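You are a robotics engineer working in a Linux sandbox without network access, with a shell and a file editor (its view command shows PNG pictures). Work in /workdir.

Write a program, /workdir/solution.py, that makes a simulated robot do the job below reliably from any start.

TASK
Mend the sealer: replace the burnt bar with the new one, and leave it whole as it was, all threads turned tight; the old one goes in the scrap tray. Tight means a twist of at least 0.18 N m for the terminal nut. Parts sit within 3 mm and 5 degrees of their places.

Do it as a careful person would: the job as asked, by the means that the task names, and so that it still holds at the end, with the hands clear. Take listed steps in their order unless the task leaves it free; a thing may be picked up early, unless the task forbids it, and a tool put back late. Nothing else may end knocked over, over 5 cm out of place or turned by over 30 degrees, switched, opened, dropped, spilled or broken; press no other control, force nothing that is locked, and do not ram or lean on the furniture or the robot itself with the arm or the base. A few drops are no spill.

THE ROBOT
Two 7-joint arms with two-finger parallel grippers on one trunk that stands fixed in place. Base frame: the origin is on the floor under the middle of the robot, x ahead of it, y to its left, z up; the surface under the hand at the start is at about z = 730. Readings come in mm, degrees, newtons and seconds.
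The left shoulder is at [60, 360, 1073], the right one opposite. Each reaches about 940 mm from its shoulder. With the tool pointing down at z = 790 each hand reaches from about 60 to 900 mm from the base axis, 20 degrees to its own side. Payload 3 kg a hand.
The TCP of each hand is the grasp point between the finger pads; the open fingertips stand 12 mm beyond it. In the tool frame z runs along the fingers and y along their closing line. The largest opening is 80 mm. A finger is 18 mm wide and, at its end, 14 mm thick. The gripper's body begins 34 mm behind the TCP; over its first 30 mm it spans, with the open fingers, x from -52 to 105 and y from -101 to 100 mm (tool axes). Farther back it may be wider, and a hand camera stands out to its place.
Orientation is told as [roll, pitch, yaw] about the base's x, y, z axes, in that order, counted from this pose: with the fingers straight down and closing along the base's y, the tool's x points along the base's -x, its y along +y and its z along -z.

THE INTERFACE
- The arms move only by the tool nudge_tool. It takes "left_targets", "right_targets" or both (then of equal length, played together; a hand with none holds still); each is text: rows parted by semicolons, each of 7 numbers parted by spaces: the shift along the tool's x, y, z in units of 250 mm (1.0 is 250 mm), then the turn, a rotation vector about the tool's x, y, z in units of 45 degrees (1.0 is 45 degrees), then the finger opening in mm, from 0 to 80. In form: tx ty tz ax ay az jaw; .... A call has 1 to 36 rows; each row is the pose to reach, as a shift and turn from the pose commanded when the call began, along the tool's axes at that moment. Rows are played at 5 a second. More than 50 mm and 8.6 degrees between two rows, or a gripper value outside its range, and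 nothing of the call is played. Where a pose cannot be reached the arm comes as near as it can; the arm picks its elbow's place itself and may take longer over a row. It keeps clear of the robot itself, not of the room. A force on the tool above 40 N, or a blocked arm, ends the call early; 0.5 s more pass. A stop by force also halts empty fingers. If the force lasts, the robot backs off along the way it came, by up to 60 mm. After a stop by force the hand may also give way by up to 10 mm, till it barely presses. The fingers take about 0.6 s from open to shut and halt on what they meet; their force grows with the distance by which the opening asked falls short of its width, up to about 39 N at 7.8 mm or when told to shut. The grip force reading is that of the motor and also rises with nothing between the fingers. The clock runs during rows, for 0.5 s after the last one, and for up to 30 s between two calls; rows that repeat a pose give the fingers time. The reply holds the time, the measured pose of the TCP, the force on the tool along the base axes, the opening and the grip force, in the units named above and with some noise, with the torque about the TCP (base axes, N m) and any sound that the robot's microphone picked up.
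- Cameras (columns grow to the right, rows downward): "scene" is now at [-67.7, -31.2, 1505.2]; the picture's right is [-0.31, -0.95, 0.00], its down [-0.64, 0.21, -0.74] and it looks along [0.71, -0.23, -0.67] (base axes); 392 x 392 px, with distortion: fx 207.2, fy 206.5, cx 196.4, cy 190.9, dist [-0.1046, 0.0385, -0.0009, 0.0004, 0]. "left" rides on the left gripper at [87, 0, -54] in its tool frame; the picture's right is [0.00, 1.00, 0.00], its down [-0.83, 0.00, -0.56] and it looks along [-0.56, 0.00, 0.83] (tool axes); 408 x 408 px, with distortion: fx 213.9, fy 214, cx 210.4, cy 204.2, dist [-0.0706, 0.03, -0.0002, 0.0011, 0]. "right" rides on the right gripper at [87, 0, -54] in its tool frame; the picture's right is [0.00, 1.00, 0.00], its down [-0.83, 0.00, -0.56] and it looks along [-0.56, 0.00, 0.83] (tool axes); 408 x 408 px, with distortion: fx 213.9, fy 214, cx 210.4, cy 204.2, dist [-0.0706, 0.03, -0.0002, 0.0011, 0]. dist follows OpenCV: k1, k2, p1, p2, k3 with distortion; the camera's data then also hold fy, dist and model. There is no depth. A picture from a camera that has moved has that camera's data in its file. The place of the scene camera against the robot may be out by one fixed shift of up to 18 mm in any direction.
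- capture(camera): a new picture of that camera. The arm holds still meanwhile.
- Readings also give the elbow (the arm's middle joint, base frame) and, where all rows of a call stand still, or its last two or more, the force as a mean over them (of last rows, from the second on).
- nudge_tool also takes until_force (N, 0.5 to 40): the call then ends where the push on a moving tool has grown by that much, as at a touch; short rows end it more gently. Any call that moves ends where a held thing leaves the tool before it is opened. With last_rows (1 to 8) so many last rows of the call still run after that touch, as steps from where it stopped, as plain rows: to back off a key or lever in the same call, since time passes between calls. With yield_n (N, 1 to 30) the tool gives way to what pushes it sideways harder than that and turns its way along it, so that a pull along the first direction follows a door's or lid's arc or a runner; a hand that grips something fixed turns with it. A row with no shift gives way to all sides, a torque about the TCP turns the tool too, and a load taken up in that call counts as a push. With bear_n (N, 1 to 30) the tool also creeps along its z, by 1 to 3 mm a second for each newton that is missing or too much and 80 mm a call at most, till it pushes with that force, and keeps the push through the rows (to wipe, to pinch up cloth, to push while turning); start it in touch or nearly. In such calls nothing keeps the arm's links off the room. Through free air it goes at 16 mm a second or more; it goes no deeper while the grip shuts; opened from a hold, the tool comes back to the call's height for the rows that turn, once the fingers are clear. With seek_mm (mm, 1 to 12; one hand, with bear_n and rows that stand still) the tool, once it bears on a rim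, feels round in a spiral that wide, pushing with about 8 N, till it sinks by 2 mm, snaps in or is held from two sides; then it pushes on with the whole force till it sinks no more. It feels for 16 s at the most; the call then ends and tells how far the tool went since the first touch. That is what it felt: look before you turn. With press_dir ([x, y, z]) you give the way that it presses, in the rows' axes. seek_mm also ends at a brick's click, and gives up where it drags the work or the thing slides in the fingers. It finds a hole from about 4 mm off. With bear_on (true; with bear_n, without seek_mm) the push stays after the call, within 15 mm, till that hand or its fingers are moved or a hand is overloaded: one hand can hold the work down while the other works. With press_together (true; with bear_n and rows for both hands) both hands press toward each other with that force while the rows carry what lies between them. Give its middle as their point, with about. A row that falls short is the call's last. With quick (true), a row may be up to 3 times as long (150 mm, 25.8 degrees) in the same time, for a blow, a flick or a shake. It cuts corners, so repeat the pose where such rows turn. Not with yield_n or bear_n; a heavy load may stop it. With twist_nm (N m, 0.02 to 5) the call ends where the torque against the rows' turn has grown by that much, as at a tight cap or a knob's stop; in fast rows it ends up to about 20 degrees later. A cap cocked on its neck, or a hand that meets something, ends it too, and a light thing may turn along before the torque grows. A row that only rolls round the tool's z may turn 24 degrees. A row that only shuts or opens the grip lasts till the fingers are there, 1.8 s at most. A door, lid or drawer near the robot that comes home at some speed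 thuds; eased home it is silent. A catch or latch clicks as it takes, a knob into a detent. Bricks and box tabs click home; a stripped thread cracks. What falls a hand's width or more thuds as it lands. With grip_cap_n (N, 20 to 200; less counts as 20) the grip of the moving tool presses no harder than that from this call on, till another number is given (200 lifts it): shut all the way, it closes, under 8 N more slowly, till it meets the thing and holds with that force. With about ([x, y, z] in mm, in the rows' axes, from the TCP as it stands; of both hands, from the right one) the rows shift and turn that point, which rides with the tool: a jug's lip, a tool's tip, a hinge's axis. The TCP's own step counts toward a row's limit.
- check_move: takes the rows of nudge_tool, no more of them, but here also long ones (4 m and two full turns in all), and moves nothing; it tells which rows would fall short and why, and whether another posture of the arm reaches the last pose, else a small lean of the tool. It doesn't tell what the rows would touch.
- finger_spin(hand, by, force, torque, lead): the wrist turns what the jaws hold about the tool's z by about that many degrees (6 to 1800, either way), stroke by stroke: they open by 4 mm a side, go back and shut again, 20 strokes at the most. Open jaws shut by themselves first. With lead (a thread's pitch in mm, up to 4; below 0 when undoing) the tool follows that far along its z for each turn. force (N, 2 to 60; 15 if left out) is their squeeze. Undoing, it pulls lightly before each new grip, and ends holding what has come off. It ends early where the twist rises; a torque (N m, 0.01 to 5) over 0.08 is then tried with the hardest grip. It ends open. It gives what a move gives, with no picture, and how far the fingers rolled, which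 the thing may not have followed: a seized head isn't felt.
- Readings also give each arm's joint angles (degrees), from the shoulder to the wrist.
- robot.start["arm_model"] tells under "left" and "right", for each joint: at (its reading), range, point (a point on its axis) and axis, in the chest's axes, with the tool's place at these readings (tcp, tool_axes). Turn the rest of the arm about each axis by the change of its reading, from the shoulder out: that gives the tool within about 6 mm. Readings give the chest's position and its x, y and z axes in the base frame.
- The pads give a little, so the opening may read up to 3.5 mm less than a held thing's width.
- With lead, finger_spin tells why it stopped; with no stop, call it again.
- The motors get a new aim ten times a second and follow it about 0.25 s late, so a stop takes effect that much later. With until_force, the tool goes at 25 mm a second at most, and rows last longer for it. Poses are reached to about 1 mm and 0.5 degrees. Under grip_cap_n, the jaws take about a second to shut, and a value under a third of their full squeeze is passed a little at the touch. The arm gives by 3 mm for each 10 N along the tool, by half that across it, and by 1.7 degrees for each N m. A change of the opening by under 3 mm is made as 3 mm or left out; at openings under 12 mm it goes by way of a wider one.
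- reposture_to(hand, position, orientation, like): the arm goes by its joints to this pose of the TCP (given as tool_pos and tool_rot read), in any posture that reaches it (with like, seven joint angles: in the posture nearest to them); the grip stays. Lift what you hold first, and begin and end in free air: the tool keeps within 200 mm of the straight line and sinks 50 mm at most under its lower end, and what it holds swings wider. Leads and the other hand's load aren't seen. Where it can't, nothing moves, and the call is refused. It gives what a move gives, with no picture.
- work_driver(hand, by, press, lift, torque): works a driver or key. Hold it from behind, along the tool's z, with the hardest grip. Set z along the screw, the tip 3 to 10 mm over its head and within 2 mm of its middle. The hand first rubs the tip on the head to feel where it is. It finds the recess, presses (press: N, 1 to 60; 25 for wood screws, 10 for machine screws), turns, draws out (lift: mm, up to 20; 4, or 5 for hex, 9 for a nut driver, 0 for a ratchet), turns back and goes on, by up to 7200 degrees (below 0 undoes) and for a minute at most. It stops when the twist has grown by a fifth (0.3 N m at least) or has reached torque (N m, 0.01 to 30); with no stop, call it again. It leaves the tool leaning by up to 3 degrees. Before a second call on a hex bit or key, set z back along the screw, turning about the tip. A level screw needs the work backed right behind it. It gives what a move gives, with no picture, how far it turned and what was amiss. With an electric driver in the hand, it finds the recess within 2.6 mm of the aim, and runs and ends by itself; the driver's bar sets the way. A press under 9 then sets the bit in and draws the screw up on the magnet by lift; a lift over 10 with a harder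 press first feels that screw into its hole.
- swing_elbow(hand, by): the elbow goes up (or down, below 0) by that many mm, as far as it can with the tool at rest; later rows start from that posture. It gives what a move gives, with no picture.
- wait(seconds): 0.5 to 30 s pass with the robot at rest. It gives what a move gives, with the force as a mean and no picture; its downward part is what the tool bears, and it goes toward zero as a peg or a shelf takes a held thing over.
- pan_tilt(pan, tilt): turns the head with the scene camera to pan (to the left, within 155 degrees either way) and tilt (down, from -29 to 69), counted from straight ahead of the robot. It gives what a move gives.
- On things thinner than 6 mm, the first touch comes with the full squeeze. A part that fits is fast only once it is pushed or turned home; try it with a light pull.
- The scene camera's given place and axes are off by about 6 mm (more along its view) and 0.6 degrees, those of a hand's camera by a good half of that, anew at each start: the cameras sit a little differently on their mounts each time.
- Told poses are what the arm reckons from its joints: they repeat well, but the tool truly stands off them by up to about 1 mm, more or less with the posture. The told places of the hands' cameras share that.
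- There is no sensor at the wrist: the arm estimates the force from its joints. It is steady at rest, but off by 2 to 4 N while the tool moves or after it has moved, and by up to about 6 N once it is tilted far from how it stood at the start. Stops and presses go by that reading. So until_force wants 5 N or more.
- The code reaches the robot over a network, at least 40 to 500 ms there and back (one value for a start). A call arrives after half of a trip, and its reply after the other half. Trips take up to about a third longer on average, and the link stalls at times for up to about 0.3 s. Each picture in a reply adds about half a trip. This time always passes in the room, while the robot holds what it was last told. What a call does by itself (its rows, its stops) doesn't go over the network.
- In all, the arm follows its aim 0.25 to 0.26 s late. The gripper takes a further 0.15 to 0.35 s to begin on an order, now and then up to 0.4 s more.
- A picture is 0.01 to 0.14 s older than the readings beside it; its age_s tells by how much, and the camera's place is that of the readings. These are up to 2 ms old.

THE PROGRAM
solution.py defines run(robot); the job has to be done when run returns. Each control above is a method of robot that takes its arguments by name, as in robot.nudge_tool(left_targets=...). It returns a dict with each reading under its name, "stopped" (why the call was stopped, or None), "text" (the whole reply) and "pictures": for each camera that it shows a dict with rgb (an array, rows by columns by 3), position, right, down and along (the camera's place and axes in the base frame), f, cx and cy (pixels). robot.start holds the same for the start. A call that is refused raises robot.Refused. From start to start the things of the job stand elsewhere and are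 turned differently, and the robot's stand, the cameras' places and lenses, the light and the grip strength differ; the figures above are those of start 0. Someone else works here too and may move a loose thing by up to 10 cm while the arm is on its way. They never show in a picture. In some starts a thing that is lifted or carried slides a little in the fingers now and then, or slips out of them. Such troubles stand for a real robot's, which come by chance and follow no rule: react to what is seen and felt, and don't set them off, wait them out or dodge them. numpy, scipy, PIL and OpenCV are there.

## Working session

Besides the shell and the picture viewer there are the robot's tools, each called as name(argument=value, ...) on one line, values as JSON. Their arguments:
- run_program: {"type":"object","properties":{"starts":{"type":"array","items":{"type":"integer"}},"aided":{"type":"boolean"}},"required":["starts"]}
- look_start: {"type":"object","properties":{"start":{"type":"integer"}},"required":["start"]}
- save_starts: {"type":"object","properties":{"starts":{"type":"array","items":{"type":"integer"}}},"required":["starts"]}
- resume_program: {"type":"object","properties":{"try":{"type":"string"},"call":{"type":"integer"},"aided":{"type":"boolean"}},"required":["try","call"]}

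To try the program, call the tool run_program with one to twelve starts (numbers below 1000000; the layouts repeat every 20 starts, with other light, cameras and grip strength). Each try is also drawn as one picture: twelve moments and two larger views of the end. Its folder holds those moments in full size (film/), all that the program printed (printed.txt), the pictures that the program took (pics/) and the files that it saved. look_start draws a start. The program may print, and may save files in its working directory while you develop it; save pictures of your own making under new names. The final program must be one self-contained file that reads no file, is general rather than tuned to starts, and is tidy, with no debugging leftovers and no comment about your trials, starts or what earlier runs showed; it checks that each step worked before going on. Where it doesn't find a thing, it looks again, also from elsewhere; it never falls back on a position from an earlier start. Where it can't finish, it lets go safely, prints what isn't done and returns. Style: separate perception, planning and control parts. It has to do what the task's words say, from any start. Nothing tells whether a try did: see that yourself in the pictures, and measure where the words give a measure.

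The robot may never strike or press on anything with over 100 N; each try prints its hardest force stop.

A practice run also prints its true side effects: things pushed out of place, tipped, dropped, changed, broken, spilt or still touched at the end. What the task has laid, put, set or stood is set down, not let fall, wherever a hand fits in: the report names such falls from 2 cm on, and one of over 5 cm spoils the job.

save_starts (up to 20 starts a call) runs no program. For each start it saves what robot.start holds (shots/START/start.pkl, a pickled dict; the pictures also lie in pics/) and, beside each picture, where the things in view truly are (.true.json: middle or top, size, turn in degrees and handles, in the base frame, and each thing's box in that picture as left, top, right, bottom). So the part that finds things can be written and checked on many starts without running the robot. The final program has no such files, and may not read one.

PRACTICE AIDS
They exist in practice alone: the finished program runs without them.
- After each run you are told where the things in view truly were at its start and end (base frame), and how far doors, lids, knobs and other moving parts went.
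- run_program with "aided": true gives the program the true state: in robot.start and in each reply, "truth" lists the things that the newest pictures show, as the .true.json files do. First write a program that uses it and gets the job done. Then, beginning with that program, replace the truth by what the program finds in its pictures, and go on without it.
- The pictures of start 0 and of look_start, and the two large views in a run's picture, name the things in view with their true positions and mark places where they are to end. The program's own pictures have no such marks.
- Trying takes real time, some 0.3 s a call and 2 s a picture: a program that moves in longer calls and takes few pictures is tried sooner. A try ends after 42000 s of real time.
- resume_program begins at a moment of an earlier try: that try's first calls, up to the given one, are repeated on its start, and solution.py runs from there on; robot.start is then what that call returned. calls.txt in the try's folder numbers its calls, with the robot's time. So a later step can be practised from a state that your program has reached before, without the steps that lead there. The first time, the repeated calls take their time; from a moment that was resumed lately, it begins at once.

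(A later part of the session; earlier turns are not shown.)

```bash
cd /workdir && cat src/e_ctrl.py
```

```text
# ============================================================================ control

TWIST_STEP, FIRM_TWIST = 5.0, 0.28
DRAG_PRESS = 8.0
REST_POSES = {'left': hand_at([420, 330, 1080], 0), 'right': hand_at([440, -250, 1040], 0)}


class Arm:
    """One arm: its readings, and moves to poses given in the base frame."""

    def __init__(self, robot, side):
        self.robot, self.side, self.reply = robot, side, robot.start
        self.aim, self.opening = self.pose, 80.0
        self.load = self.in_hand = None

    def read(self, name):
        return self.reply[f'{self.side}_{name}']

    @property
    def pose(self):
        roll, pitch, yaw = self.read('tool_rot')
        return hand_at(self.read('tool_pos'), yaw, roll, pitch)

    @property
    def width(self):
        return self.read('width')

    def note(self, reply):
        self.reply = reply
        if self.load and (self.width < 5 or 'left the tool' in (reply['stopped'] or '')):
            name, self.load = self.load, None
            raise Slip(name, self.pose @ self.in_hand)
        if 'out of reach' in reply['text']:
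            raise Setback('the arm fell short of a pose')

    def _targets(self, rows):
        steps = [(self.aim.inverse() @ pose, opening) for pose, opening in rows]
        numbers = [(*step.place / 250, *turn_vector(step.axes) / 45, opening) for step, opening in steps]
        return {f'{self.side}_targets': '; '.join(' '.join(f'{value:.5f}' for value in row) for row in numbers)}

    def play(self, rows, **options):
        """Play rows of (tool pose, opening). Tells whether they ran to their end."""
        for first in range(0, len(rows), 36):
            part = rows[first:first + 36]
            self.reply = reply = self.robot.nudge_tool(**self._targets(part), **options)
            self._follow([self.aim] + [pose for pose, _ in part], reply['stopped'])
            self.opening = part[-1][1]
            self.note(reply)
            if reply['stopped']:
                return False
        return True

    def _follow(self, path, stopped):
        """Keep track of the commanded pose. After a stop it lies on the path, as far as the tool got."""
        def gap(pose):
            step = pose.inverse() @ now
            return np.concatenate([step.place, turn_vector(step.axes)])
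        now = self.pose
        self.aim = path[-1]
        if stopped:
            self.aim = min((pose for a, b in zip(path, path[1:]) for pose in [a] + line(a, b, 0.2, 0.5)),
                           key=lambda pose: np.linalg.norm(gap(pose)))
        error = gap(self.aim)
        if np.linalg.norm(error[:3]) > 4 or np.linalg.norm(error[3:]) > 2.5:
            self.aim = now
        elif not stopped and np.linalg.norm(self.read('force')) < 4:
            self.aim = self.aim.varied(0.4 * error)

    def reaches(self, goal):
        """Whether the arm can follow the straight way to a pose."""
        rows = [(pose, self.opening) for pose in line(self.aim, goal, 100, 30)]
        return 'fall short' not in self.robot.check_move(**self._targets(rows))['text']

    def move(self, *corners, opening=None, step=12.0, **options):
        """Go straight from corner to corner, pausing at each. Tells whether the tool got there."""
        opening = self.opening if opening is None else opening
        poses = [pose for a, b in zip((self.aim,) + corners, corners) for pose in line(a, b, step, 8.0) + [b]]
        return self.play([(pose, opening) for pose in poses[:-1]], **options)

    def feel(self, goal, step=4.0, force=8.0):
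        """Go to a pose slowly. Tells whether a touch ended the move."""
        return not self.move(goal, step=step, until_force=force)

    def approach(self, goal, tolerance=0.3):
        """Go to a pose slowly, touching nothing, and trim until the measured place agrees with it."""
        if self.feel(goal):
            raise Setback('the hand touched something where it expected room')
        for _ in range(4):
            if apart(self.pose.place, goal.place) > tolerance:
                self.move(goal)

    @property
    def wound_up(self):
        """Whether the shoulder or the forearm has rolled far from how it stood at the start."""
        change = np.subtract(self.read('joint angles'), self.robot.start[f'{self.side}_joint angles'])
        return abs(change[[0, 2, 4]]).max() > 110

    def reposture(self, pose):
        """Go by the joints to a pose in free air, in a posture like the one at the start."""
        yaw, roll, pitch = hand_angles(pose)
        self.note(self.robot.reposture_to(hand=self.side, position=pose.place.tolist(), orientation=[roll, pitch, yaw],
                                          like=list(self.robot.start[f'{self.side}_joint angles'])))
        self.aim = pose

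    def set_opening(self, opening):
        self.load = None
        self.play([(self.aim, opening)] * 2)

    def grip(self, name, frame, width):
        """Shut the fingers on a part of that width, which is thought to stand at a frame."""
        self.set_opening(0.0)
        if not width - 3.5 < self.width < width + 1.3:
            raise Setback(f'the fingers missed the {name}')
        self.load, self.in_hand = name, self.pose.inverse() @ frame

    def strokes(self, centre, yaws, count, feed):
        """Turn a nut by gripping, swinging from one yaw to the other, opening and swinging back."""
        rows, now = [], self.aim
        for k in range(count):
            ready = hand_at(centre + k * feed * UP, yaws[0])
            rows += [(now, 35.0)] + [(pose, 35.0) for pose in line(Pose(ready.place, now.axes), ready, 1, 23)]
            now = hand_at(ready.place + feed * UP, yaws[1])
            rows += [(ready, 0.0)] + [(pose, 0.0) for pose in line(ready, now, 1, 23)]
        self.load = None
        if not self.play(rows):
            raise Setback('the hand was stopped while it turned a nut')

    def tighten(self, centre, yaws, most):
        """Turn a nut in small steps till the twist, read at rest, has grown enough. Tells whether it has."""
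        twists, steps = [], np.arange(yaws[0] - TWIST_STEP, yaws[1], -TWIST_STEP)
        while len(twists) * TWIST_STEP < most:
            self.strokes(centre, (yaws[0], yaws[0]), 1, 0.0)
            for yaw in steps:
                self.play([(hand_at(centre, yaw), 0.0)])
                twists.append(self.read('ft_torque')[2])
                if len(twists) > 3 and np.mean(twists[-3:]) > min(np.median(twists[:-3]), 0.2) + FIRM_TWIST:
                    log('tight', len(twists), np.median(twists), np.std(twists[:-6]), np.max(twists[:-6] or [0]), np.array(twists[-8:]))  #dbg
                    return True
        log('not tight', np.array(twists[-30:]))  #dbg
        return False


class Hand:
    """An arm with its camera, moving among the things on the bench."""

    def __init__(self, robot, bench, side):
        self.robot, self.bench, self.arm = robot, bench, Arm(robot, side)
        self.correction, self.mounts = NO_CHANGE, []

    def _load_points(self):
        return self.arm.in_hand.to_outer(SHAPES[self.arm.load])

    def travel(self, goal, opening=None):
        """Go to a pose by a free way. Empty fingers take the given opening."""
        arm, bench = self.arm, self.bench
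        if opening is not None and not arm.load:
            arm.opening = opening
        points = [hand_points(max(arm.width, arm.opening))] + ([self._load_points()] if arm.load else [])
        way = bench.route(arm.aim, goal, np.vstack(points), 12.0) or bench.route(arm.aim, goal, np.vstack(points), 5.0)
        if way is None:
            raise Setback('there is no free way for the hand')
        high = min(arm.aim.place[2], goal.place[2]) > bench.table + 240
        if not arm.move(*way, step=25.0 if high else 12.0):
            raise Setback('the hand met something on its way')

    def look(self, stand=None, opening=None):
        """A view from the hand's camera, taken where it is or after going to a stand."""
        if stand is not None:
            self.travel(stand, opening)
        picture = self.robot.capture(camera=self.arm.side)['pictures'][self.arm.side]
        told = camera_pose(picture)
        self.mounts.append(self.arm.pose.inverse() @ told)
        return View(picture, self.correction, told @ mean_pose(self.mounts).inverse(), self.arm.width)

    def look_past_load(self, stand):
        view = self.look(stand, 80.0)
        if self.arm.load:
            view.hide(view.tool.to_outer(self._load_points() * [1, 1.25, 1]))
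        return view

    def unwind(self):
        """If the arm has wound up, take the hand up into free air and straighten the arm there."""
        arm, rest = self.arm, REST_POSES[self.arm.side]
        if arm.wound_up:
            with contextlib.suppress(Setback):
                self.travel(rest)
            with contextlib.suppress(self.robot.Refused):
                if arm.aim.place[2] > self.bench.table + 200:
                    arm.reposture(rest)

    def draw_back(self):
        """Come out of whatever the hand is in."""
        arm = self.arm
        if not arm.load:
            arm.set_opening(min(arm.width + 8, 80.0))
        with contextlib.suppress(Setback):
            arm.feel(arm.aim.raised(25) if arm.load else arm.aim.backed(25), force=12.0)
        self.unwind()

    def take(self, name, grip):
        """Grip a loose part and lift it clear."""
        arm, bench = self.arm, self.bench
        self.travel(grip.tool.backed(28), grip.opening)
        arm.approach(grip.tool, 0.6)
        arm.grip(name, bench.loose[name], grip.width)
        if name not in NUTS and arm.in_hand.axes[0, 0] > 0:
            arm.in_hand = arm.in_hand.turned([0, 0, 180])
        del bench.loose[name]
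        start = arm.aim
        rise = next((rise for rise in range(12, 90, 4) if bench.room([start.raised(rise)], self._load_points()) > 4), 12)
        if arm.feel(start.raised(rise), step=3.0, force=10.0):
            bench.loose[name] = start @ arm.in_hand
            arm.feel(start, step=2.0)
            arm.set_opening(grip.opening)
            raise Setback(f'the {name} is caught')

    def drag(self, name):
        """Pull a hemmed-in part toward the open with the fingertips pressed on its top."""
        arm, bench = self.arm, self.bench
        tool, moves = next((drag for drag in bench.drags(name) if arm.reaches(drag[0])), (None, None))
        if tool is None:
            raise Setback(f'the hand has no room at the {name}')
        log('drag', tool.place, hand_angles(tool), len(moves), (moves[-1] @ tool).place, moves[-1].yaw)  #dbg
        self.travel(tool.raised(25), DRAG_OPENINGS[name])
        if not arm.feel(tool.raised(-6), step=1.5, force=6.0):
            raise Setback(f'the {name} was not felt where it was seen')
        tool = arm.aim
        arm.play([(move @ tool, arm.opening) for move in [NO_CHANGE] * 3 + moves], bear_n=DRAG_PRESS)
        bench.loose[name] = moves[-1] @ bench.loose[name]
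        arm.move(arm.aim.raised(25))

    def set_down(self, tool, opening, above):
        """Lower the held part from so far above a pose till it rests, let go and draw back."""
        arm = self.arm
        self.travel(tool.raised(above))
        touched = arm.feel(tool.raised(-3), step=1.5, force=6.0)
        log('set down', arm.load, touched, arm.pose.place - tool.place)  #dbg
        self.bench.loose[arm.load] = arm.pose @ arm.in_hand
        arm.set_opening(opening)
        arm.move(arm.aim.backed(16), arm.aim.backed(16).raised(14))

    def park(self):
        """Set the held part down on the open table."""
        arm = self.arm
        opening = arm.width + (17 if arm.load in NUTS else 14)
        tool = next(filter(arm.reaches, self.bench.parkings(arm.load, arm.in_hand, opening, arm.aim.place)), None)
        if tool is None:
            raise Setback(f'there is no free place for the {arm.load}')
        self.set_down(tool, opening, 16 + 0.25 * abs(arm.in_hand.place[0]))
```

```bash
cd /workdir && head -c 29000 src/f_job.py
```

```text
# ============================================================================ the job

# Stands for looking over the bench, round by round: along the sealer, in front of it, yaw, pitch.
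SURVEY_ROUNDS = (((-130, 170, 0, 10), (110, 170, 0, 10), (0, 70, 0, 25)),
                 ((-260, 210, 15, 10), (-40, 280, 0, 15), (200, 200, -10, 10)),
                 ((-60, 130, 40, 20), (60, 130, -40, 20), (30, 20, 90, 0)))
# Where a hole is tried on its stud, one place after the other, counted from where the stud was seen.
TRIAL_OFFSETS = np.array([(0, 0, 0), (0, 0, 0), (1, 0, 0), (-1, 0, 0), (0, 1, 0), (0, -1, 0)])
TRIES = 8


class Surveyor:
    """Moves the camera to find things, and notes them on the bench."""

    def __init__(self, hand):
        self.hand, self.arm, self.bench = hand, hand.arm, hand.bench

    def over_sealer(self, along, height, yaw, out=0.0, pitch=0.0):
        """A hand pose over the sealer's middle line, or so far out in front. Yaw 0 faces the sealer."""
        bench = self.bench
        place = bench.sealer.to_outer([along, 0, height - BED_TOP]) + out * bench.front
        return hand_at(place, heading(-bench.front) + yaw, 0, pitch)

    def find_sealer(self):
        bench = self.bench
        scene = View(self.hand.robot.capture(camera='scene')['pictures']['scene'])
        blue = find_blue(scene, bench.table, (620, -100), 450)
        stands = [(x, y) for x in (450, 380) for y in (-180, -330, -30)]
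        if blue is not None:
            stands = [(blue[0] - back, blue[1] + aside) for back, aside in ((175, 10), (175, 60), (220, -30))] + stands
        for x, y in stands:
            view = self.hand.look(hand_at((x, y, bench.table + 300), 0), 80.0)
            sealer = find_sealer_by_nuts(view, bench.table, (x + 150, y))
            if sealer:
                bench.sealer = sealer
                return
        raise Setback('the sealer with its two nuts was not found')

    def calibrate(self):
        """Look at the nuts from several sides and touch one: gives the camera's mount and the sealer's frame."""
        hand, arm, bench, sightings = self.hand, self.arm, self.bench, []

        def sight(along, rise, yaw, *nuts):
            view = hand.look(self.over_sealer(along, NUT_TOP + rise, yaw), 60.0)
            sightings.extend((k, edges) for k in nuts for edges in [sight_ring(view, bench.stud(k))] if edges)

        def adjust(least):
            if len(sightings) < least:
                raise Setback('the nuts were not seen well enough')
            correction, centres, share = calibrate(sightings, [bench.stud(0), bench.stud(1)])
            log('calibrated', len(sightings), share, apart(*centres), correction.place, sealer_between(*centres).place, sealer_between(*centres).yaw)  #dbg
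            if share < 0.7:
                raise Setback('the views of the nuts do not agree')
            hand.correction, bench.sealer = correction, sealer_between(*centres)

        sight(0, 80, 0, 0, 1)
        adjust(2)
        sight(100, 35, 0, 1)
        sight(-13, 45, 90, 0)
        sight(100, 35, 90, 1)
        adjust(4)
        arm.set_opening(0.0)
        on_nut = self.over_sealer(100, NUT_TOP + FINGERTIP, 90)
        if arm.feel(on_nut.raised(10)) or not arm.feel(on_nut.raised(-10), step=1.0, force=6.0):
            raise Setback('the nut was not felt where it was seen')
        rise = arm.pose.place[2] - on_nut.place[2]
        bench.table, bench.sealer = bench.table + rise, bench.sealer.raised(rise)
        arm.move(arm.aim.raised(10))
        arm.set_opening(60.0)
        sight(100, 5, 90, 1)
        sight(100, 5, -30, 1)
        sight(13, 45, -80, 1)
        sight(-100, 5, -75, 0)
        adjust(6)

    def measure_sealer(self):
        """Measure the sealer's frame afresh, from close above both ends of its bed."""
        bench = self.bench
        self.hand.unwind()
        views = [self.hand.look(self.over_sealer(along, BED_TOP + 62, yaw), 60.0) for along, yaw in ((25, -85), (-25, 90))]
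        frame = fit_bed(views, bench.sealer) or fit_bed(views, find_sealer_by_bed(views, bench.sealer) or bench.sealer)
        if frame is None:
            raise Setback('the bed of the sealer was not seen')
        bench.sealer = frame

    def sight_nut(self, k):
        """The centre of the ring of the nut on a stud, from both ends of the hand's swing there."""
        hand, arm, bench = self.hand, self.arm, self.bench
        place = bench.stud(k, NUT_TOP + THREAD_LENGTH + 4)
        yaws = sorted(bench.stroke_range(k), key=lambda yaw: abs(yaw - hand_angles(arm.aim)[0]))
        if apart(arm.aim.place, place) > 5:
            hand.travel(hand_at(place + 18 * UP, yaws[0]), NUT_OPENING)
        views = []
        for yaw in yaws:
            arm.opening = NUT_OPENING
            if arm.feel(hand_at(place, yaw)):
                raise Setback('the hand touched something over the stud')
            views.append(hand.look())
        centre = locate_ring(views, bench.stud(k, NUT_TOP + THREAD_LENGTH / 2))
        log('nut on stud', k, centre is not None and centre - bench.stud(k))  #dbg
        if centre is None or apart(centre, place) > 7:
            bench.mounted.remove(NUTS[k])
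            bench.loose[NUTS[k]] = Pose(bench.stud(k), np.eye(3))
            raise Setback(f'the {NUTS[k]} was not seen on its stud')
        return centre

    def inspect(self, name, guess):
        """Look closely at where a part is thought to lie, and note it. Tells whether it was seen."""
        look = self._look_at_nut if name in NUTS else self._look_at_bar
        frame = look(name, guess)
        if frame and apart(middle_of(name, frame), middle_of(name, guess)) > 18:
            frame = look(name, frame)
        if frame:
            self.bench.note(name, frame)
        return frame is not None

    def _looks(self, stands, count):
        """Views from the first so many stands that can be reached, the first of them taken last."""
        stands = list(itertools.islice(filter(self.arm.reaches, filter(None, stands)), count))
        return [self.hand.look(stand, 80.0) for stand in stands[::-1]]

    def _look_at_nut(self, name, guess):
        bench = self.bench
        floor = bench.floor(middle_of(name, guess), name)
        stands = [bench.stand(floor + 45 * UP, heading(-bench.front) + yaw) for yaw in (0, 60, -60, -90, 90, -30, 30)]
        views = self._looks(stands, 3)
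        frame = see_nut(views, floor) if views else None
        log('nut', name, floor, frame and (frame.place, frame.axes[:, 2]))  #dbg
        return frame

    def _look_at_bar(self, name, guess):
        bench = self.bench
        face = bench.aligned(top_face(guess)[0])
        places = [face.to_outer([along, side, 0]) + 65 * UP for along in (-25, 40) for side in (-28, 28)]
        stands = [bench.stand(place, face.yaw) for place in places]
        views = self._looks(stands, 2)
        return see_bar(views, name, face, bench.table) if views else None

    def survey(self, wanted):
        """Look over the bench, from more and more sides, till the tray and the wanted part are found."""
        bench, views, tried = self.bench, [], []
        for stands in SURVEY_ROUNDS:
            views += [self.hand.look_past_load(self.over_sealer(along, 170 if self.arm.load else 290, yaw, out, pitch))
                      for along, out, yaw, pitch in stands]
            seen = self._note_things(views) | bench.mounted | {self.arm.load}
            if TRAY in seen and (wanted in seen or self._hunt(wanted, views, tried)):
                return
        raise Setback(f'the {wanted if TRAY in seen else TRAY} was not found')

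    def _note_things(self, views):
        """Note where the views show the sealer, the tray and the bars' tapes. Gives the names of what they show."""
        bench, seen = self.bench, set()
        sealer = find_sealer_by_bed(views, bench.sealer)
        log('sealer by bed', sealer and (sealer.place - bench.sealer.place, sealer.yaw))  #dbg
        if sealer and apart(sealer.place, bench.sealer.place) > 20:
            bench.sealer = sealer
        tray = find_tray(views, bench.table, bench.middle, 450)
        if tray:
            bench.tray = bench.aligned(tray)
            seen.add(TRAY)
        for name in {OLD_BAR, NEW_BAR} - bench.mounted - {self.arm.load}:
            frame = find_taped_bar(views, name, bench.table, bench.middle, 400)
            if frame:
                bench.loose[name] = bench.aligned(frame)
                seen.add(name)
        if bench.rest:
            bench.rest = find_rest(views, bench.rest) or bench.rest
            log('rest', bench.rest.place, bench.rest.yaw)  #dbg
        elif NEW_BAR in seen:
            bench.rest = Pose(at_height(bench.loose[NEW_BAR].place, bench.table + REST_HEIGHT), spin(bench.loose[NEW_BAR].yaw))
        return seen

    def _hunt(self, name, views, tried):
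        """Look closely at the likeliest places not yet tried for a part that is hard to see. Tells whether it is at one."""
        bench = self.bench
        near = bench.loose[name].place if name in bench.loose else bench.middle
        guesses = guess_nuts(views, bench.table, near, 300) if name in NUTS else guess_bare_bars(views, name, bench.table, near, 300)
        guesses.sort(key=lambda guess: apart(guess[1].place, near) / 600 - guess[0])
        log('guesses', [(score, frame.place, frame.yaw) for score, frame in guesses if bench.could_lie(name, frame)][:4])  #dbg
        fresh = (frame for _, frame in guesses
                 if all(apart(frame.place, place) > 20 for place in tried) and bench.could_lie(name, frame))
        for frame in itertools.islice(fresh, len(views) // 3):
            if self.inspect(name, frame):
                return True
            tried.append(frame.place)
        return False


class Job:
    """The steps of the repair. Each can be begun again from whatever state a setback has left."""

    def __init__(self, robot):
        self.robot, self.bench = robot, Bench()
        self.hand, self.helper = Hand(robot, self.bench, 'right'), Hand(robot, self.bench, 'left')
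        self.arm, self.surveyor = self.hand.arm, Surveyor(self.hand)
        self.seats, self.tight, self.missed = {}, set(), []

    # ---- loose parts

    def withdraw_helper(self):
        if self.helper.arm.load:
            self.helper.park()
        self.helper.travel(REST_POSES['left'])

    def turn_over(self):
        """Pass the held bar to the left hand, which takes it from the other side and so lays it down turned over."""
        right, left, bench = self.arm, self.helper.arm, self.bench
        middle = bench.sealer.to_outer([110, 0, 150]) + 220 * bench.front
        self.hand.travel(hand_at(middle, 0))
        try:
            right.move(hand_at(middle, 0, 90))
            bar = right.pose @ right.in_hand
            bar = bar if bar.axes[0, 0] > 0 else bar.turned([0, 0, 180])
            held_at = bar.to_inner(right.pose.place)[0]
            tool = bar @ hand_at([0 if abs(held_at) > 30 else held_at - np.copysign(30, held_at), 0, 1], 0)
            left.move(tool.backed(150), tool.backed(35), opening=BAR_OPENING, step=25.0)
            left.approach(tool, 0.6)
            left.grip(right.load, bar, BAR_WIDTH)
        finally:
            if left.load or not right.load:
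                right.set_opening(60.0)
            right.move(right.aim.backed(80), hand_at(middle + [0, -200, 60], 0))
            left.move(hand_at(middle + [0, 100, 0], 0))
        self.withdraw_helper()

    def pick_up(self, name):
        """Take a loose part from where it is seen to lie, or first make room for the fingers."""
        bench, hand = self.bench, self.hand
        if not self.surveyor.inspect(name, bench.loose[name]):
            raise Setback(f'the {name} is not where it was')
        if name in bench.mounted:
            return
        low = bench.lies_low(name)
        untried = (grip for grip in bench.grips(name) if not any(alike(grip.tool, tool) for tool in self.missed))
        grip = next((grip for grip in itertools.islice(untried, 60) if self.arm.reaches(grip.tool)), None)
        log('grip', grip and (grip.tool.place, hand_angles(grip.tool), grip.width, grip.opening), low)  #dbg
        if grip is None:
            self.missed.clear()
            hand.drag(name)
            self.surveyor.survey(name)
        else:
            self.missed.append(grip.tool)
            hand.take(name, grip)
            self.missed.clear()
            if not low:
                hand.park()

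    def fetch(self, name):
        """Get a part squarely into the hand, unless it is on its studs. One that lies badly is first laid down better."""
        arm, bench = self.arm, self.bench
        for _ in range(16):
            if name in bench.mounted or arm.load and held_squarely(name, arm.in_hand):
                return
            if not arm.load:
                if bench.lies_low(name):
                    self.surveyor.measure_sealer()
                self.pick_up(name)
            elif name not in NUTS and arm.in_hand.axes[2, 2] > 0.97 and abs(arm.in_hand.place[0]) < 35:
                self.turn_over()
            else:
                self.hand.park()
        raise Setback(f'the {name} could not be taken squarely')

    # ---- taking apart

    def unscrew(self, k):
        """Turn a nut off its stud and lift it."""
        arm, bench = self.arm, self.bench
        yaws = bench.stroke_range(k)
        feed = PITCH * (yaws[1] - yaws[0]) / 360
        top = self.surveyor.sight_nut(k)
        free = self.seats.setdefault(k, top[2]) + THREAD_LENGTH
        arm.approach(hand_at(top - 0.5 * UP, hand_angles(arm.aim)[0]))
        arm.strokes(top - 0.5 * UP, yaws, int(np.ceil((max(free - top[2], 0) + 0.7) / feed)), feed)
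        arm.set_opening(NUT_OPENING)
        top = self.surveyor.sight_nut(k)
        yaw = bench.nut_yaw(k)
        arm.approach(hand_at(top - UP, yaw))
        arm.grip(NUTS[k], Pose(top, spin(yaw)), NUT_WIDTH)
        bench.mounted.remove(NUTS[k])
        if arm.feel(arm.aim.raised(14), step=2.0, force=6.0):
            arm.set_opening(NUT_OPENING)
            bench.mounted.add(NUTS[k])
            raise Setback(f'the {NUTS[k]} is not off its thread')

    def take_off_nut(self, k):
        self.fetch(NUTS[k])
        if not self.arm.load:
            self.unscrew(k)
        self.hand.park()

    def lift_old_bar(self):
        arm, bench = self.arm, self.bench
        self.surveyor.measure_sealer()
        bar = bench.sealer.raised(BAR_HEIGHT)
        tool = bar @ hand_at(3.8 * UP, 0)
        self.hand.travel(tool.raised(25), BAR_OPENING)
        arm.approach(tool)
        arm.grip(OLD_BAR, bar, BAR_WIDTH)
        bench.mounted.remove(OLD_BAR)
        if arm.feel(tool.raised(31), step=3.0, force=10.0):
            arm.feel(tool, step=2.0)
            arm.set_opening(BAR_OPENING)
            bench.mounted.add(OLD_BAR)
            raise Setback('the burnt bar is stuck on the studs')

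    def lay_in_tray(self):
        arm, bench = self.arm, self.bench
        toward_robot = np.sign(bench.tray.axes[:, 1] @ bench.front)
        view = self.hand.look_past_load(bench.tray @ hand_at([-60, 85 * toward_robot, 70], 0))
        tray = fit_tray([view], bench.tray)
        if tray is None:
            raise Setback('the scrap tray is not where it was')
        bench.tray = tray
        tool = bench.tray_release(arm.in_hand)
        if tool is None:
            self.hand.park()
            raise Setback('the hand has no room over the scrap tray')
        self.hand.set_down(tool, arm.width + 8, 24)

    def scrap_old_bar(self):
        if not self.bench.in_tray(OLD_BAR):
            self.fetch(OLD_BAR)
            if not self.arm.load:
                self.lift_old_bar()
            self.lay_in_tray()
            self.surveyor.survey(OLD_BAR)
            if not self.bench.in_tray(OLD_BAR):
                raise Setback('the burnt bar does not lie in the scrap tray')

    # ---- putting together

    def see_bar_in_hand(self):
        """Measure how the new bar sits between the fingers. Gives the angle by which it has tipped."""
        view, before = self.hand.look(), self.arm.in_hand
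        frame, shares = fit_face([view], TAPED[NEW_BAR], view.tool @ before, [4, 1, 3, 3, 4, 1], (24, 10, 4, 3))
        log('bar in hand', view.tool.to_inner(frame.place), turn_vector(FINGERS_DOWN @ view.tool.axes.T @ frame.axes), shares)  #dbg
        if shares[1] < 0.7 or shares[0] < 0.3:
            self.arm.move(self.arm.aim.raised(15))
            self.hand.park()
            raise Setback('the new bar was not seen well between the fingers')
        self.arm.in_hand = view.tool.inverse() @ frame
        return (before.inverse() @ self.arm.in_hand).tilt

    def thread_bar_on_studs(self):
        """Bring both holes of the held bar over the studs. Gives the hand's pose that would seat it."""
        arm, seat, depth = self.arm, self.bench.sealer.raised(BAR_HEIGHT), STUD_TOP - BED_TOP
        self.see_bar_in_hand()
        self.hand.travel(seat.raised(depth + 10) @ arm.in_hand.inverse())
        for offset in TRIAL_OFFSETS:
            self.see_bar_in_hand()
            tool = seat.shifted(offset) @ arm.in_hand.inverse()
            arm.move(tool.raised(depth + 5))
            arm.approach(tool.raised(depth + 2))
            touched = arm.feel(tool.raised(depth - 5), step=1.0, force=6.0)
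            log('bar try', offset, touched, seat.to_inner((arm.pose @ arm.in_hand).place))  #dbg
            if not touched and self.see_bar_in_hand() < 1.0:
                return tool
            arm.move(tool.raised(depth + 8))
        self.hand.park()
        raise Setback('the new bar did not go on the studs')

    def fit_new_bar(self):
        arm, bench = self.arm, self.bench
        self.fetch(NEW_BAR)
        if arm.load:
            tool = self.thread_bar_on_studs()
            arm.feel(tool.raised(-2), step=1.5, force=9.0)
            log('seated', arm.pose.place - tool.place)  #dbg
            bench.loose[NEW_BAR] = arm.pose @ arm.in_hand
            arm.set_opening(BAR_OPENING)
            arm.move(tool.raised(35))
            self.surveyor.inspect(NEW_BAR, bench.loose[NEW_BAR])
        if NEW_BAR not in bench.mounted:
            raise Setback('the new bar does not lie flat on the bed')

    def set_nut_on_stud(self, k):
        arm, bench = self.arm, self.bench
        on_tip = Pose(bench.stud(k, STUD_TOP + NUT_HEIGHT), spin(bench.nut_yaw(k)))
        arm.in_hand = Pose(arm.in_hand.place, FINGERS_DOWN)
        view = self.hand.look(on_tip.raised(10) @ arm.in_hand.inverse())
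        expected = (view.tool @ arm.in_hand).place
        centre = next((fit_ring(view, ring, 3) for ring in find_rings(view, expected[2], expected, 15)), None)
        log('nut in hand', arm.in_hand.place, centre is not None and view.tool.to_inner(centre))  #dbg
        if centre is not None:
            arm.in_hand = Pose(view.tool.to_inner(centre), arm.in_hand.axes)
            for offset in TRIAL_OFFSETS:
                tool = on_tip.shifted(offset) @ arm.in_hand.inverse()
                arm.approach(tool.raised(2.5))
                arm.feel(tool.raised(-10), step=1.0, force=6.0)
                log('peck', offset, arm.pose.place - tool.place)  #dbg
                if arm.pose.place[2] < tool.place[2] - 4:
                    arm.set_opening(NUT_OPENING)
                    bench.mounted.add(NUTS[k])
                    return
                arm.move(tool.raised(5))
            arm.move(tool.raised(12))
        self.hand.park()
        raise Setback(f'the {NUTS[k]} did not go on its stud')

    def run_down(self, k):
        """Turn a nut down to just short of its seat. Gives the top of it, or None if it does not follow its thread."""
        arm, yaws = self.arm, self.bench.stroke_range(k)[::-1]
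        feed, top = PITCH * (yaws[0] - yaws[1]) / 360, self.surveyor.sight_nut(k)
        for _ in range(8):
            count = int(min(top[2] - self.seats[k] - 0.8, 3.0) / feed)
            arm.approach(hand_at(top - 0.5 * UP, hand_angles(arm.aim)[0]))
            if count < 1:
                return top
            arm.strokes(top - 0.5 * UP, yaws, count, -feed)
            arm.set_opening(NUT_OPENING)
            expected, top = top[2] - count * feed, self.surveyor.sight_nut(k)
            if top[2] > expected + 1.5:
                break
        return None

    def fit_nut(self, k):
        arm, name = self.arm, NUTS[k]
        self.fetch(name)
        if arm.load:
            self.set_nut_on_stud(k)
        top = self.run_down(k)
        if top is None:
            self.unscrew(k)
            self.hand.park()
            raise Setback(f'the {name} did not go down its thread')
        firm = arm.tighten(top - UP, self.bench.stroke_range(k)[::-1], 2.2 * 360)
        arm.set_opening(NUT_OPENING)
        if not firm or abs(self.surveyor.sight_nut(k)[2] - self.seats[k]) > 1.2:
            raise Setback(f'the {name} is not tight')
        self.tight.add(name)
        arm.move(arm.aim.raised(18))

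    # ---- the whole

    def get_ready(self):
        self.helper.arm.move(REST_POSES['left'], step=30.0)
        self.surveyor.find_sealer()
        self.surveyor.calibrate()
        self.surveyor.survey(NEW_BAR)

    def check_tray(self):
        self.surveyor.survey(OLD_BAR)
        self.scrap_old_bar()

    def clear_hands(self):
        self.hand.draw_back()
        if apart(self.helper.arm.pose.place, REST_POSES['left'].place) > 20:
            self.helper.draw_back()
            self.withdraw_helper()

    def let_go(self):
        """Set down whatever is held and take both hands clear."""
        for _ in range(3):
            with contextlib.suppress(Setback, self.robot.Refused):
                self.clear_hands()
                if self.arm.load:
                    self.hand.park()
                return self.hand.travel(REST_POSES['right'])

    def attempt(self, part, step, *arguments):
        """Do a step with a part and tell whether it worked. After a setback, look for the part again and go on from there."""
        for number in range(TRIES):
            try:
                if number:
                    self.clear_hands()
                    if self.bench.tray:
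                        self.surveyor.survey(part)
                step(*arguments)
                return True
            except (Setback, self.robot.Refused) as setback:
                print(f'Setback: {setback}.')
                if isinstance(setback, Slip):
                    self.bench.note_fall(setback.name, setback.frame)
        self.let_go()
        return False

    def mend(self):
        mounted = self.bench.mounted
        if not self.attempt(NEW_BAR, self.get_ready):
            return
        for k in (0, 1):
            self.attempt(NUTS[k], self.take_off_nut, k)
        if mounted.isdisjoint(NUTS):
            self.attempt(OLD_BAR, self.scrap_old_bar)
        if OLD_BAR not in mounted:
            if self.attempt(NEW_BAR, self.fit_new_bar):
                for k in (1, 0):
                    self.attempt(NUTS[k], self.fit_nut, k)
            self.attempt(OLD_BAR, self.check_tray)

    def undone(self):
        done = {'the burnt bar is not in the scrap tray': self.bench.in_tray(OLD_BAR),
                'the new bar is not on the sealer': NEW_BAR in self.bench.mounted,
                **{f'the {nut} has not been tightened': nut in self.tight for nut in NUTS}}
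        return [lack for lack, is_done in done.items() if not is_done]


def run(robot):
    job = Job(robot)
    job.mend()
    print(f'Not done: {"; ".join(job.undone())}.' if job.undone() else 'The sealer is mended.')
```

```bash
cd /workdir && cat dev/shim.py dev/build.sh dev/tr.sh dev/common.py dev/lay.py dev/edit.py /tmp/x4.py; ls runs/033_start46 runs/033_start47; ls runs/033_start48 | head; nproc
```

```text
# ---- development only
import pickle as _pickle, traceback as _tb, sys as _sys
np.set_printoptions(precision=2, suppress=True, linewidth=220)
_print = print
def _fmt(x):
    if isinstance(x, (float, np.floating)): return '%.2f' % x
    if isinstance(x, (tuple, list)): return '(' + ' '.join(_fmt(y) for y in x) + ')'
    return str(x)
def log(*a): _print('   #', *[_fmt(x) for x in a], file=_S.log, flush=True)
def print(*a):
    _print('[%d]' % _S.n, *[str(x).replace('Setback: the ', '').replace(' out of the fingers', '') for x in a]); log('!!', *a)
class _Spy:
    def __init__(s, robot):
        s._r = robot; s.start = robot.start; s.Refused = robot.Refused; s.n = 0; s.log = open('trace.txt', 'w'); s.job = None; s.last = robot.start; s.hook = None
    def __getattr__(s, name):
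        f = getattr(s._r, name)
        def call(**kw):
            fr = _sys._getframe(1); names = []
            while fr is not None and len(names) < 9:
                if fr.f_code.co_name not in ('play', 'move', 'call', 'run', '_run', 'mend', 'attempt', '<listcomp>', '<genexpr>', '<module>') and fr.f_code.co_filename == call.__code__.co_filename: names.append(fr.f_code.co_name)
                fr = fr.f_back
            if s.hook and name == 'nudge_tool': kw = s.hook(kw, names) or kw
            if s.n > 1300: raise RuntimeError('too long')
            r = f(**kw)
            if name == 'check_move': return r
            s.n += 1; full = r
            if name == 'capture': r = dict(s.last, **{k: r.get(k) for k in ('pictures', 'truth', 'stopped')}, text='')
            s.last = r
            opt = {k: v for k, v in kw.items() if 'targets' not in k}
            st = (r.get('stopped') or '').split('; the comm')[0][-70:]
            known = ('time_s', 'left_', 'right_', 'chest', 'head pan', 'right joints', 'left joints', 'stopped')
            x = [l[:200] for l in r['text'].split('\n') if l and not l.startswith(known)]
            _print(s.n, '%.1f' % r['time_s'], name[:5], '<'.join(names[:4]), opt or '', r['right_tool_pos'], r['right_tool_rot'], 'F', r['right_force'], 'T', r['right_ft_torque'][2], 'w', r['right_width'], 'j', r['right_joint angles'][4:6], 'e%.0f' % _side(r), st, x or '', file=s.log, flush=True)
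            if name == 'capture':
                j = s.job; P = lambda p: p and (p.place, p.axes); ro, pi, ya = r['right_tool_rot']
                _pickle.dump(dict(pic=r['pictures'][kw['camera']], p=np.array(r['right_tool_pos']), R=hand_axes(ya, ro, pi),
                                  w=r['right_width'], truth=r.get('truth'), corr=j and P(j.hand.correction), table=j and j.bench.table,
                                  sealer=j and P(j.bench.sealer), who=names, tray=j and P(j.bench.tray), rest=j and P(j.bench.rest), mounted=j and set(j.bench.mounted),
                                  loose=j and {k: P(v) for k, v in j.bench.loose.items()}, load=j and j.arm.load, in_hand=j and P(j.arm.in_hand)), open('c%03d.pkl' % s.n, 'wb'))
            return full
        return call
_run = run
_init = Job.__init__
def _spy_init(self, robot):
    _init(self, robot); robot.job = self
Job.__init__ = _spy_init
def run(robot):
    global _S
    _S = _Spy(robot)
    try:
        globals().get('_experiment', _run)(_S)
    except Exception:
        print(_tb.format_exc()[-330:]); log(_tb.format_exc())
def _side(r):
    d = unit(np.array(r['right_tool_pos'][:2]) - SHOULDER); e = np.array(r['right_elbow'][:2]) - SHOULDER
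    return d[0] * e[1] - d[1] * e[0]
#!/bin/bash
# build.sh final | dev [extra files]
cd /workdir
if [ "$1" = final ]; then cat src/[a-g]_*.py | grep -v '#dbg$' > solution.py; else shift; cat src/[a-g]_*.py dev/shim.py "$@" > solution.py; fi
python3 -m py_compile solution.py && wc -l solution.py; python3 -m pyflakes solution.py 2>/dev/null
#!/bin/bash
# tr.sh run from to : compact trace
awk -v a=$2 -v b=$3 '/^[0-9]/{n=$1} n>=a && n<=b' runs/$1/trace.txt | grep -v ' captu ' | grep -v 'nudge travel<look<look_past_load<survey' | grep -v '# tray\|# sealer by bed\|# bed' | sed -e 's/  */ /g' -e "s/{'until_force': \([0-9.]*\)}/uf\1/" -e 's/stopped in row//; s/(right hand): //; s/force on the tool changed by as much as was asked/TOUCH/; s/ nudge//; s/ T [-0-9.]*//' | cut -c1-${4:-200}
import sys; sys.path.insert(0,'/workdir/dev')
from data import *
log=lambda *a: None
for f in sorted(glob.glob('/workdir/src/[a-d]_*.py')): exec(compile(open(f).read(),f,'exec'))
np.set_printoptions(precision=2,suppress=True,linewidth=170)
def V(s,n,corr=NO_CHANGE,run='012',op=80):
    d=load(s,n,run); v=View(d['pic'],corr,Pose(d['p'],d['R']),op); v.rgb=d['pic']['rgb']; return v
def draw(v,name,outline,pose,sc=2,reach=2):
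    im=cv2.resize((255*(v.rgb/255.)**.7).astype(np.uint8),None,fx=sc,fy=sc,interpolation=cv2.INTER_CUBIC)
    im[cv2.resize(v.maps['clear'],None,fx=sc,fy=sc)<.5,2]=160
    e=Edges(v,name,outline,pose,reach); m=e.misfit(pose)
    for p in v.project(pose.to_outer(outline(pose.to_inner(v.camera.place))[0])): cv2.circle(im,tuple(((p+.5)*sc-.5).round().astype(int).tolist()),1,(255,0,0),-1)
    for p,r in zip(e.pixels,m): cv2.circle(im,tuple(((p+.5)*sc-.5).round().astype(int).tolist()),1,(0,255,0) if abs(r)<1 else (255,255,0),-1)
    return im
def C(run,n):
    d=pickle.load(open(f'/workdir/runs/{run}/c{n:03d}.pkl','rb'))
    corr=Pose(*d['corr']) if d['corr'] else NO_CHANGE
    hand=d['pic']['rgb'].shape[0]>400
    v=View(d['pic'],corr,Pose(d['p'],d['R']) if hand else None,d['w']); v.rgb=d['pic']['rgb']; v.d=d; v.table=d['table']; v.S=Pose(*d['sealer']) if d['sealer'] else None; v.who=d['who']
    return v
def caps(run): return sorted(int(os.path.basename(f)[1:-4]) for f in glob.glob(f'/workdir/runs/{run}/c[0-9]*.pkl'))
def pics(run,ns,out='v/a.png',cols=4,sc=1,gamma=.6,maps=()):
    ims=[]
    for n in ns:
        v=C(run,n); ims.append(255*(v.rgb/255.)**gamma)
        for m in maps: x=v.maps[m]; ims.append(255*(x-x.min())/(x.max()-x.min()+1e-6))
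    mont(ims,cols,'/workdir/'+out,sc)
def bench(v):
    B=Bench(); d=v.d; B.table=d['table']; B.sealer=v.S; B.tray=d['tray'] and Pose(*d['tray']); B.rest=d['rest'] and Pose(*d['rest']); B.mounted=set(d['mounted']); B.loose={k:Pose(*x) for k,x in d['loose'].items()}; return B
def verbose():
    global log
    def log(*a): print('   #',*[np.round(x,2) if isinstance(x,(float,np.floating)) else x for x in a])
exec(open('/workdir/dev/common.py').read())
import time
def layout(s):
    T={}
    for f in glob.glob(f'/workdir/shots/{s}/pics/*.true.json'):
        for t in json.load(open(f))['things']: T.setdefault(t['name'],t)
    B=Bench(); B.sealer=Pose(at_height(np.array(T['bag sealer']['centre'][:2])+[3,36],794),spin(90))
    t=T['scrap tray']; B.tray=Pose(at_height(t['centre'],752),spin(t['yaw']+180))
    t=T['new bar']; bar=Pose(at_height(t['centre'],752),spin(t['yaw']+180)); B.rest=bar.raised(-10); B.loose[NEW_BAR]=bar
    return B
def OS(B,along,h,yaw,out=0,pitch=0): return hand_at(B.sealer.to_outer([along,0,h-BED_TOP])+out*B.front,heading(-B.front)+yaw,0,pitch)
def parked(s):
    B=layout(s); ih=hand_at(-UP,0).inverse()
    for k in (0,1):
        B.mounted.remove(NUTS[k]); t=next(B.parkings(NUTS[k],ih,44,B.stud(k))); B.loose[NUTS[k]]=t@ih
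    B.mounted.remove(OLD_BAR); return B
def plot(B,extra=()):
    im=np.full((330,400,3),255,np.uint8); P=lambda p:np.stack([(250-p[:,1])*.5,(880-p[:,0])*.5],1).astype(np.int32)
    for f,h in B.boxes():
        if max(h)>300: continue
        cv2.polylines(im,[cv2.convexHull(P(f.to_outer(h*np.array(list(itertools.product((-1,1),repeat=3))))))],True,(0,0,0))
    for pts,c in extra: cv2.polylines(im,[cv2.convexHull(P(pts))],True,c)
    return im[40:300]
def edit(p, *pairs):
    p='/workdir/src/'+p; s=open(p).read()
    for a,b in pairs:
        if isinstance(a,tuple):
            assert s.count(a[0])==1,(p,a,s.count(a[0]))
            i=s.index(a[0]); j=s.index(a[1],i) if a[1] else len(s); s=s[:i]+b+s[j:]
        else:
            assert s.count(a)==1,(p,a,s.count(a)); s=s.replace(a,b)
    open(p,'w').write(s)

_DROPS = {'take_off_nut': 0.5, 'scrap_old_bar': 1.0, 'fit_new_bar': 1.0, 'fit_nut': 0.7}
def _experiment(robot):
    job = Job(robot); arm, bench = job.arm, job.bench
    rng = np.random.default_rng(int(np.asarray(robot.start['pictures']['scene']['rgb'], np.int64).sum()))
    done = set()
    def hook(kw, names):
        if not arm.load or 'right_targets' not in kw or names[0] != 'travel': return
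        fr, phase = _sys._getframe(), None
        while fr:
            if fr.f_code.co_name in _DROPS: phase = fr.f_code.co_name
            fr = fr.f_back
        rows = [r.split() for r in kw['right_targets'].split(';')]
        key = (phase, arm.load)
        if phase is None or key in done or len(rows) < 8: return
        done.add(key)
        if rng.random() > _DROPS[phase]: return
        r = int(rng.integers(len(rows) // 5, len(rows)))
        r = min(r, 31)
        rows = rows[:r] + [rows[r][:6] + ['%.1f' % j] for j in (arm.width + 7, arm.width + 7, arm.width + 7, 0, 0)]
        log('INJECT', key, r)
        return dict(kw, right_targets='; '.join(' '.join(x) for x in rows))
    robot.hook = hook
    job.mend()
    print('done', job.undone())
runs/033_start46:
c002.pkl
c004.pkl
c007.pkl
c009.pkl
c011.pkl
c013.pkl
c020.pkl
c022.pkl
c024.pkl
c026.pkl
c028.pkl
c030.pkl
c032.pkl
c035.pkl
c037.pkl
c051.pkl
c053.pkl
c063.pkl
c065.pkl
c077.pkl
c079.pkl
c092.pkl
c094.pkl
c106.pkl
c108.pkl
c110.pkl
c112.pkl
c114.pkl
c116.pkl
c118.pkl
c121.pkl
c123.pkl
c129.pkl
c131.pkl
c133.pkl
c135.pkl
c137.pkl
c139.pkl
c141.pkl
c144.pkl
c146.pkl
c154.pkl
c160.pkl
c162.pkl
c164.pkl
c166.pkl
c168.pkl
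c172.pkl
c174.pkl
c176.pkl
c178.pkl
c180.pkl
c184.pkl
c186.pkl
c188.pkl
c190.pkl
c195.pkl
c200.pkl
c202.pkl
c204.pkl
c206.pkl
c208.pkl
c210.pkl
c212.pkl
c216.pkl
c218.pkl
c220.pkl
c222.pkl
c224.pkl
c226.pkl
c228.pkl
c232.pkl
c234.pkl
c236.pkl
c238.pkl
c240.pkl
c242.pkl
c244.pkl
c248.pkl
c250.pkl
c252.pkl
c254.pkl
c256.pkl
c258.pkl
c260.pkl
c264.pkl
c266.pkl
c268.pkl
c270.pkl
c272.pkl
c274.pkl
c276.pkl
c280.pkl
c282.pkl
c284.pkl
c286.pkl
c288.pkl
c290.pkl
c292.pkl
c296.pkl
c298.pkl
c300.pkl
c302.pkl
c304.pkl
c306.pkl
c308.pkl
c313.pkl
c315.pkl
c317.pkl
c321.pkl
c323.pkl
c325.pkl
c327.pkl
c331.pkl
c333.pkl
c335.pkl
c337.pkl
c339.pkl
c341.pkl
c343.pkl
c345.pkl
c347.pkl
c349.pkl
c353.pkl
c355.pkl
c357.pkl
c359.pkl
c361.pkl
c363.pkl
c365.pkl
c367.pkl
c369.pkl
c371.pkl
c375.pkl
c377.pkl
c379.pkl
c381.pkl
c383.pkl
c385.pkl
c387.pkl
c389.pkl
c391.pkl
c393.pkl
c397.pkl
c399.pkl
c401.pkl
c403.pkl
c405.pkl
c407.pkl
c409.pkl
c411.pkl
c413.pkl
c415.pkl
c419.pkl
c421.pkl
c423.pkl
c425.pkl
c427.pkl
c429.pkl
c431.pkl
c433.pkl
c435.pkl
c437.pkl
c441.pkl
c443.pkl
c445.pkl
c447.pkl
c449.pkl
c451.pkl
c453.pkl
c455.pkl
c457.pkl
c459.pkl
c463.pkl
c465.pkl
c467.pkl
c469.pkl
c471.pkl
c473.pkl
c475.pkl
c477.pkl
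c479.pkl
c481.pkl
calls.txt
film.png
printed.txt
solution.py
trace.txt

runs/033_start47:
c002.pkl
c004.pkl
c006.pkl
c008.pkl
c010.pkl
c012.pkl
c019.pkl
c021.pkl
c023.pkl
c025.pkl
c027.pkl
c029.pkl
c031.pkl
c034.pkl
c036.pkl
c050.pkl
c052.pkl
c060.pkl
c062.pkl
c064.pkl
c066.pkl
c068.pkl
c070.pkl
c072.pkl
c074.pkl
c076.pkl
c086.pkl
c088.pkl
c090.pkl
c092.pkl
c094.pkl
c105.pkl
c107.pkl
c121.pkl
c123.pkl
c136.pkl
c138.pkl
c147.pkl
c149.pkl
c151.pkl
c153.pkl
c155.pkl
c165.pkl
c167.pkl
c169.pkl
c171.pkl
c177.pkl
c183.pkl
c185.pkl
c187.pkl
c189.pkl
c191.pkl
c193.pkl
c195.pkl
c201.pkl
c206.pkl
c208.pkl
c210.pkl
c212.pkl
c214.pkl
c216.pkl
c218.pkl
c220.pkl
c222.pkl
c226.pkl
c228.pkl
c230.pkl
c232.pkl
c234.pkl
c236.pkl
c238.pkl
c240.pkl
c242.pkl
c246.pkl
c248.pkl
c250.pkl
c252.pkl
c254.pkl
c256.pkl
c258.pkl
c260.pkl
c262.pkl
c270.pkl
c272.pkl
c274.pkl
c276.pkl
c278.pkl
c280.pkl
c282.pkl
c284.pkl
c286.pkl
c290.pkl
c292.pkl
c294.pkl
c296.pkl
c298.pkl
c300.pkl
c302.pkl
c304.pkl
c306.pkl
c310.pkl
c312.pkl
c314.pkl
c316.pkl
c318.pkl
c320.pkl
c322.pkl
c324.pkl
c326.pkl
c330.pkl
c332.pkl
c334.pkl
c336.pkl
c338.pkl
c340.pkl
c342.pkl
c344.pkl
c346.pkl
c351.pkl
c353.pkl
c355.pkl
calls.txt
film.png
printed.txt
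solution.py
trace.txt
c002.pkl
c004.pkl
c006.pkl
c008.pkl
c010.pkl
c012.pkl
c019.pkl
c021.pkl
c023.pkl
c025.pkl
2
```

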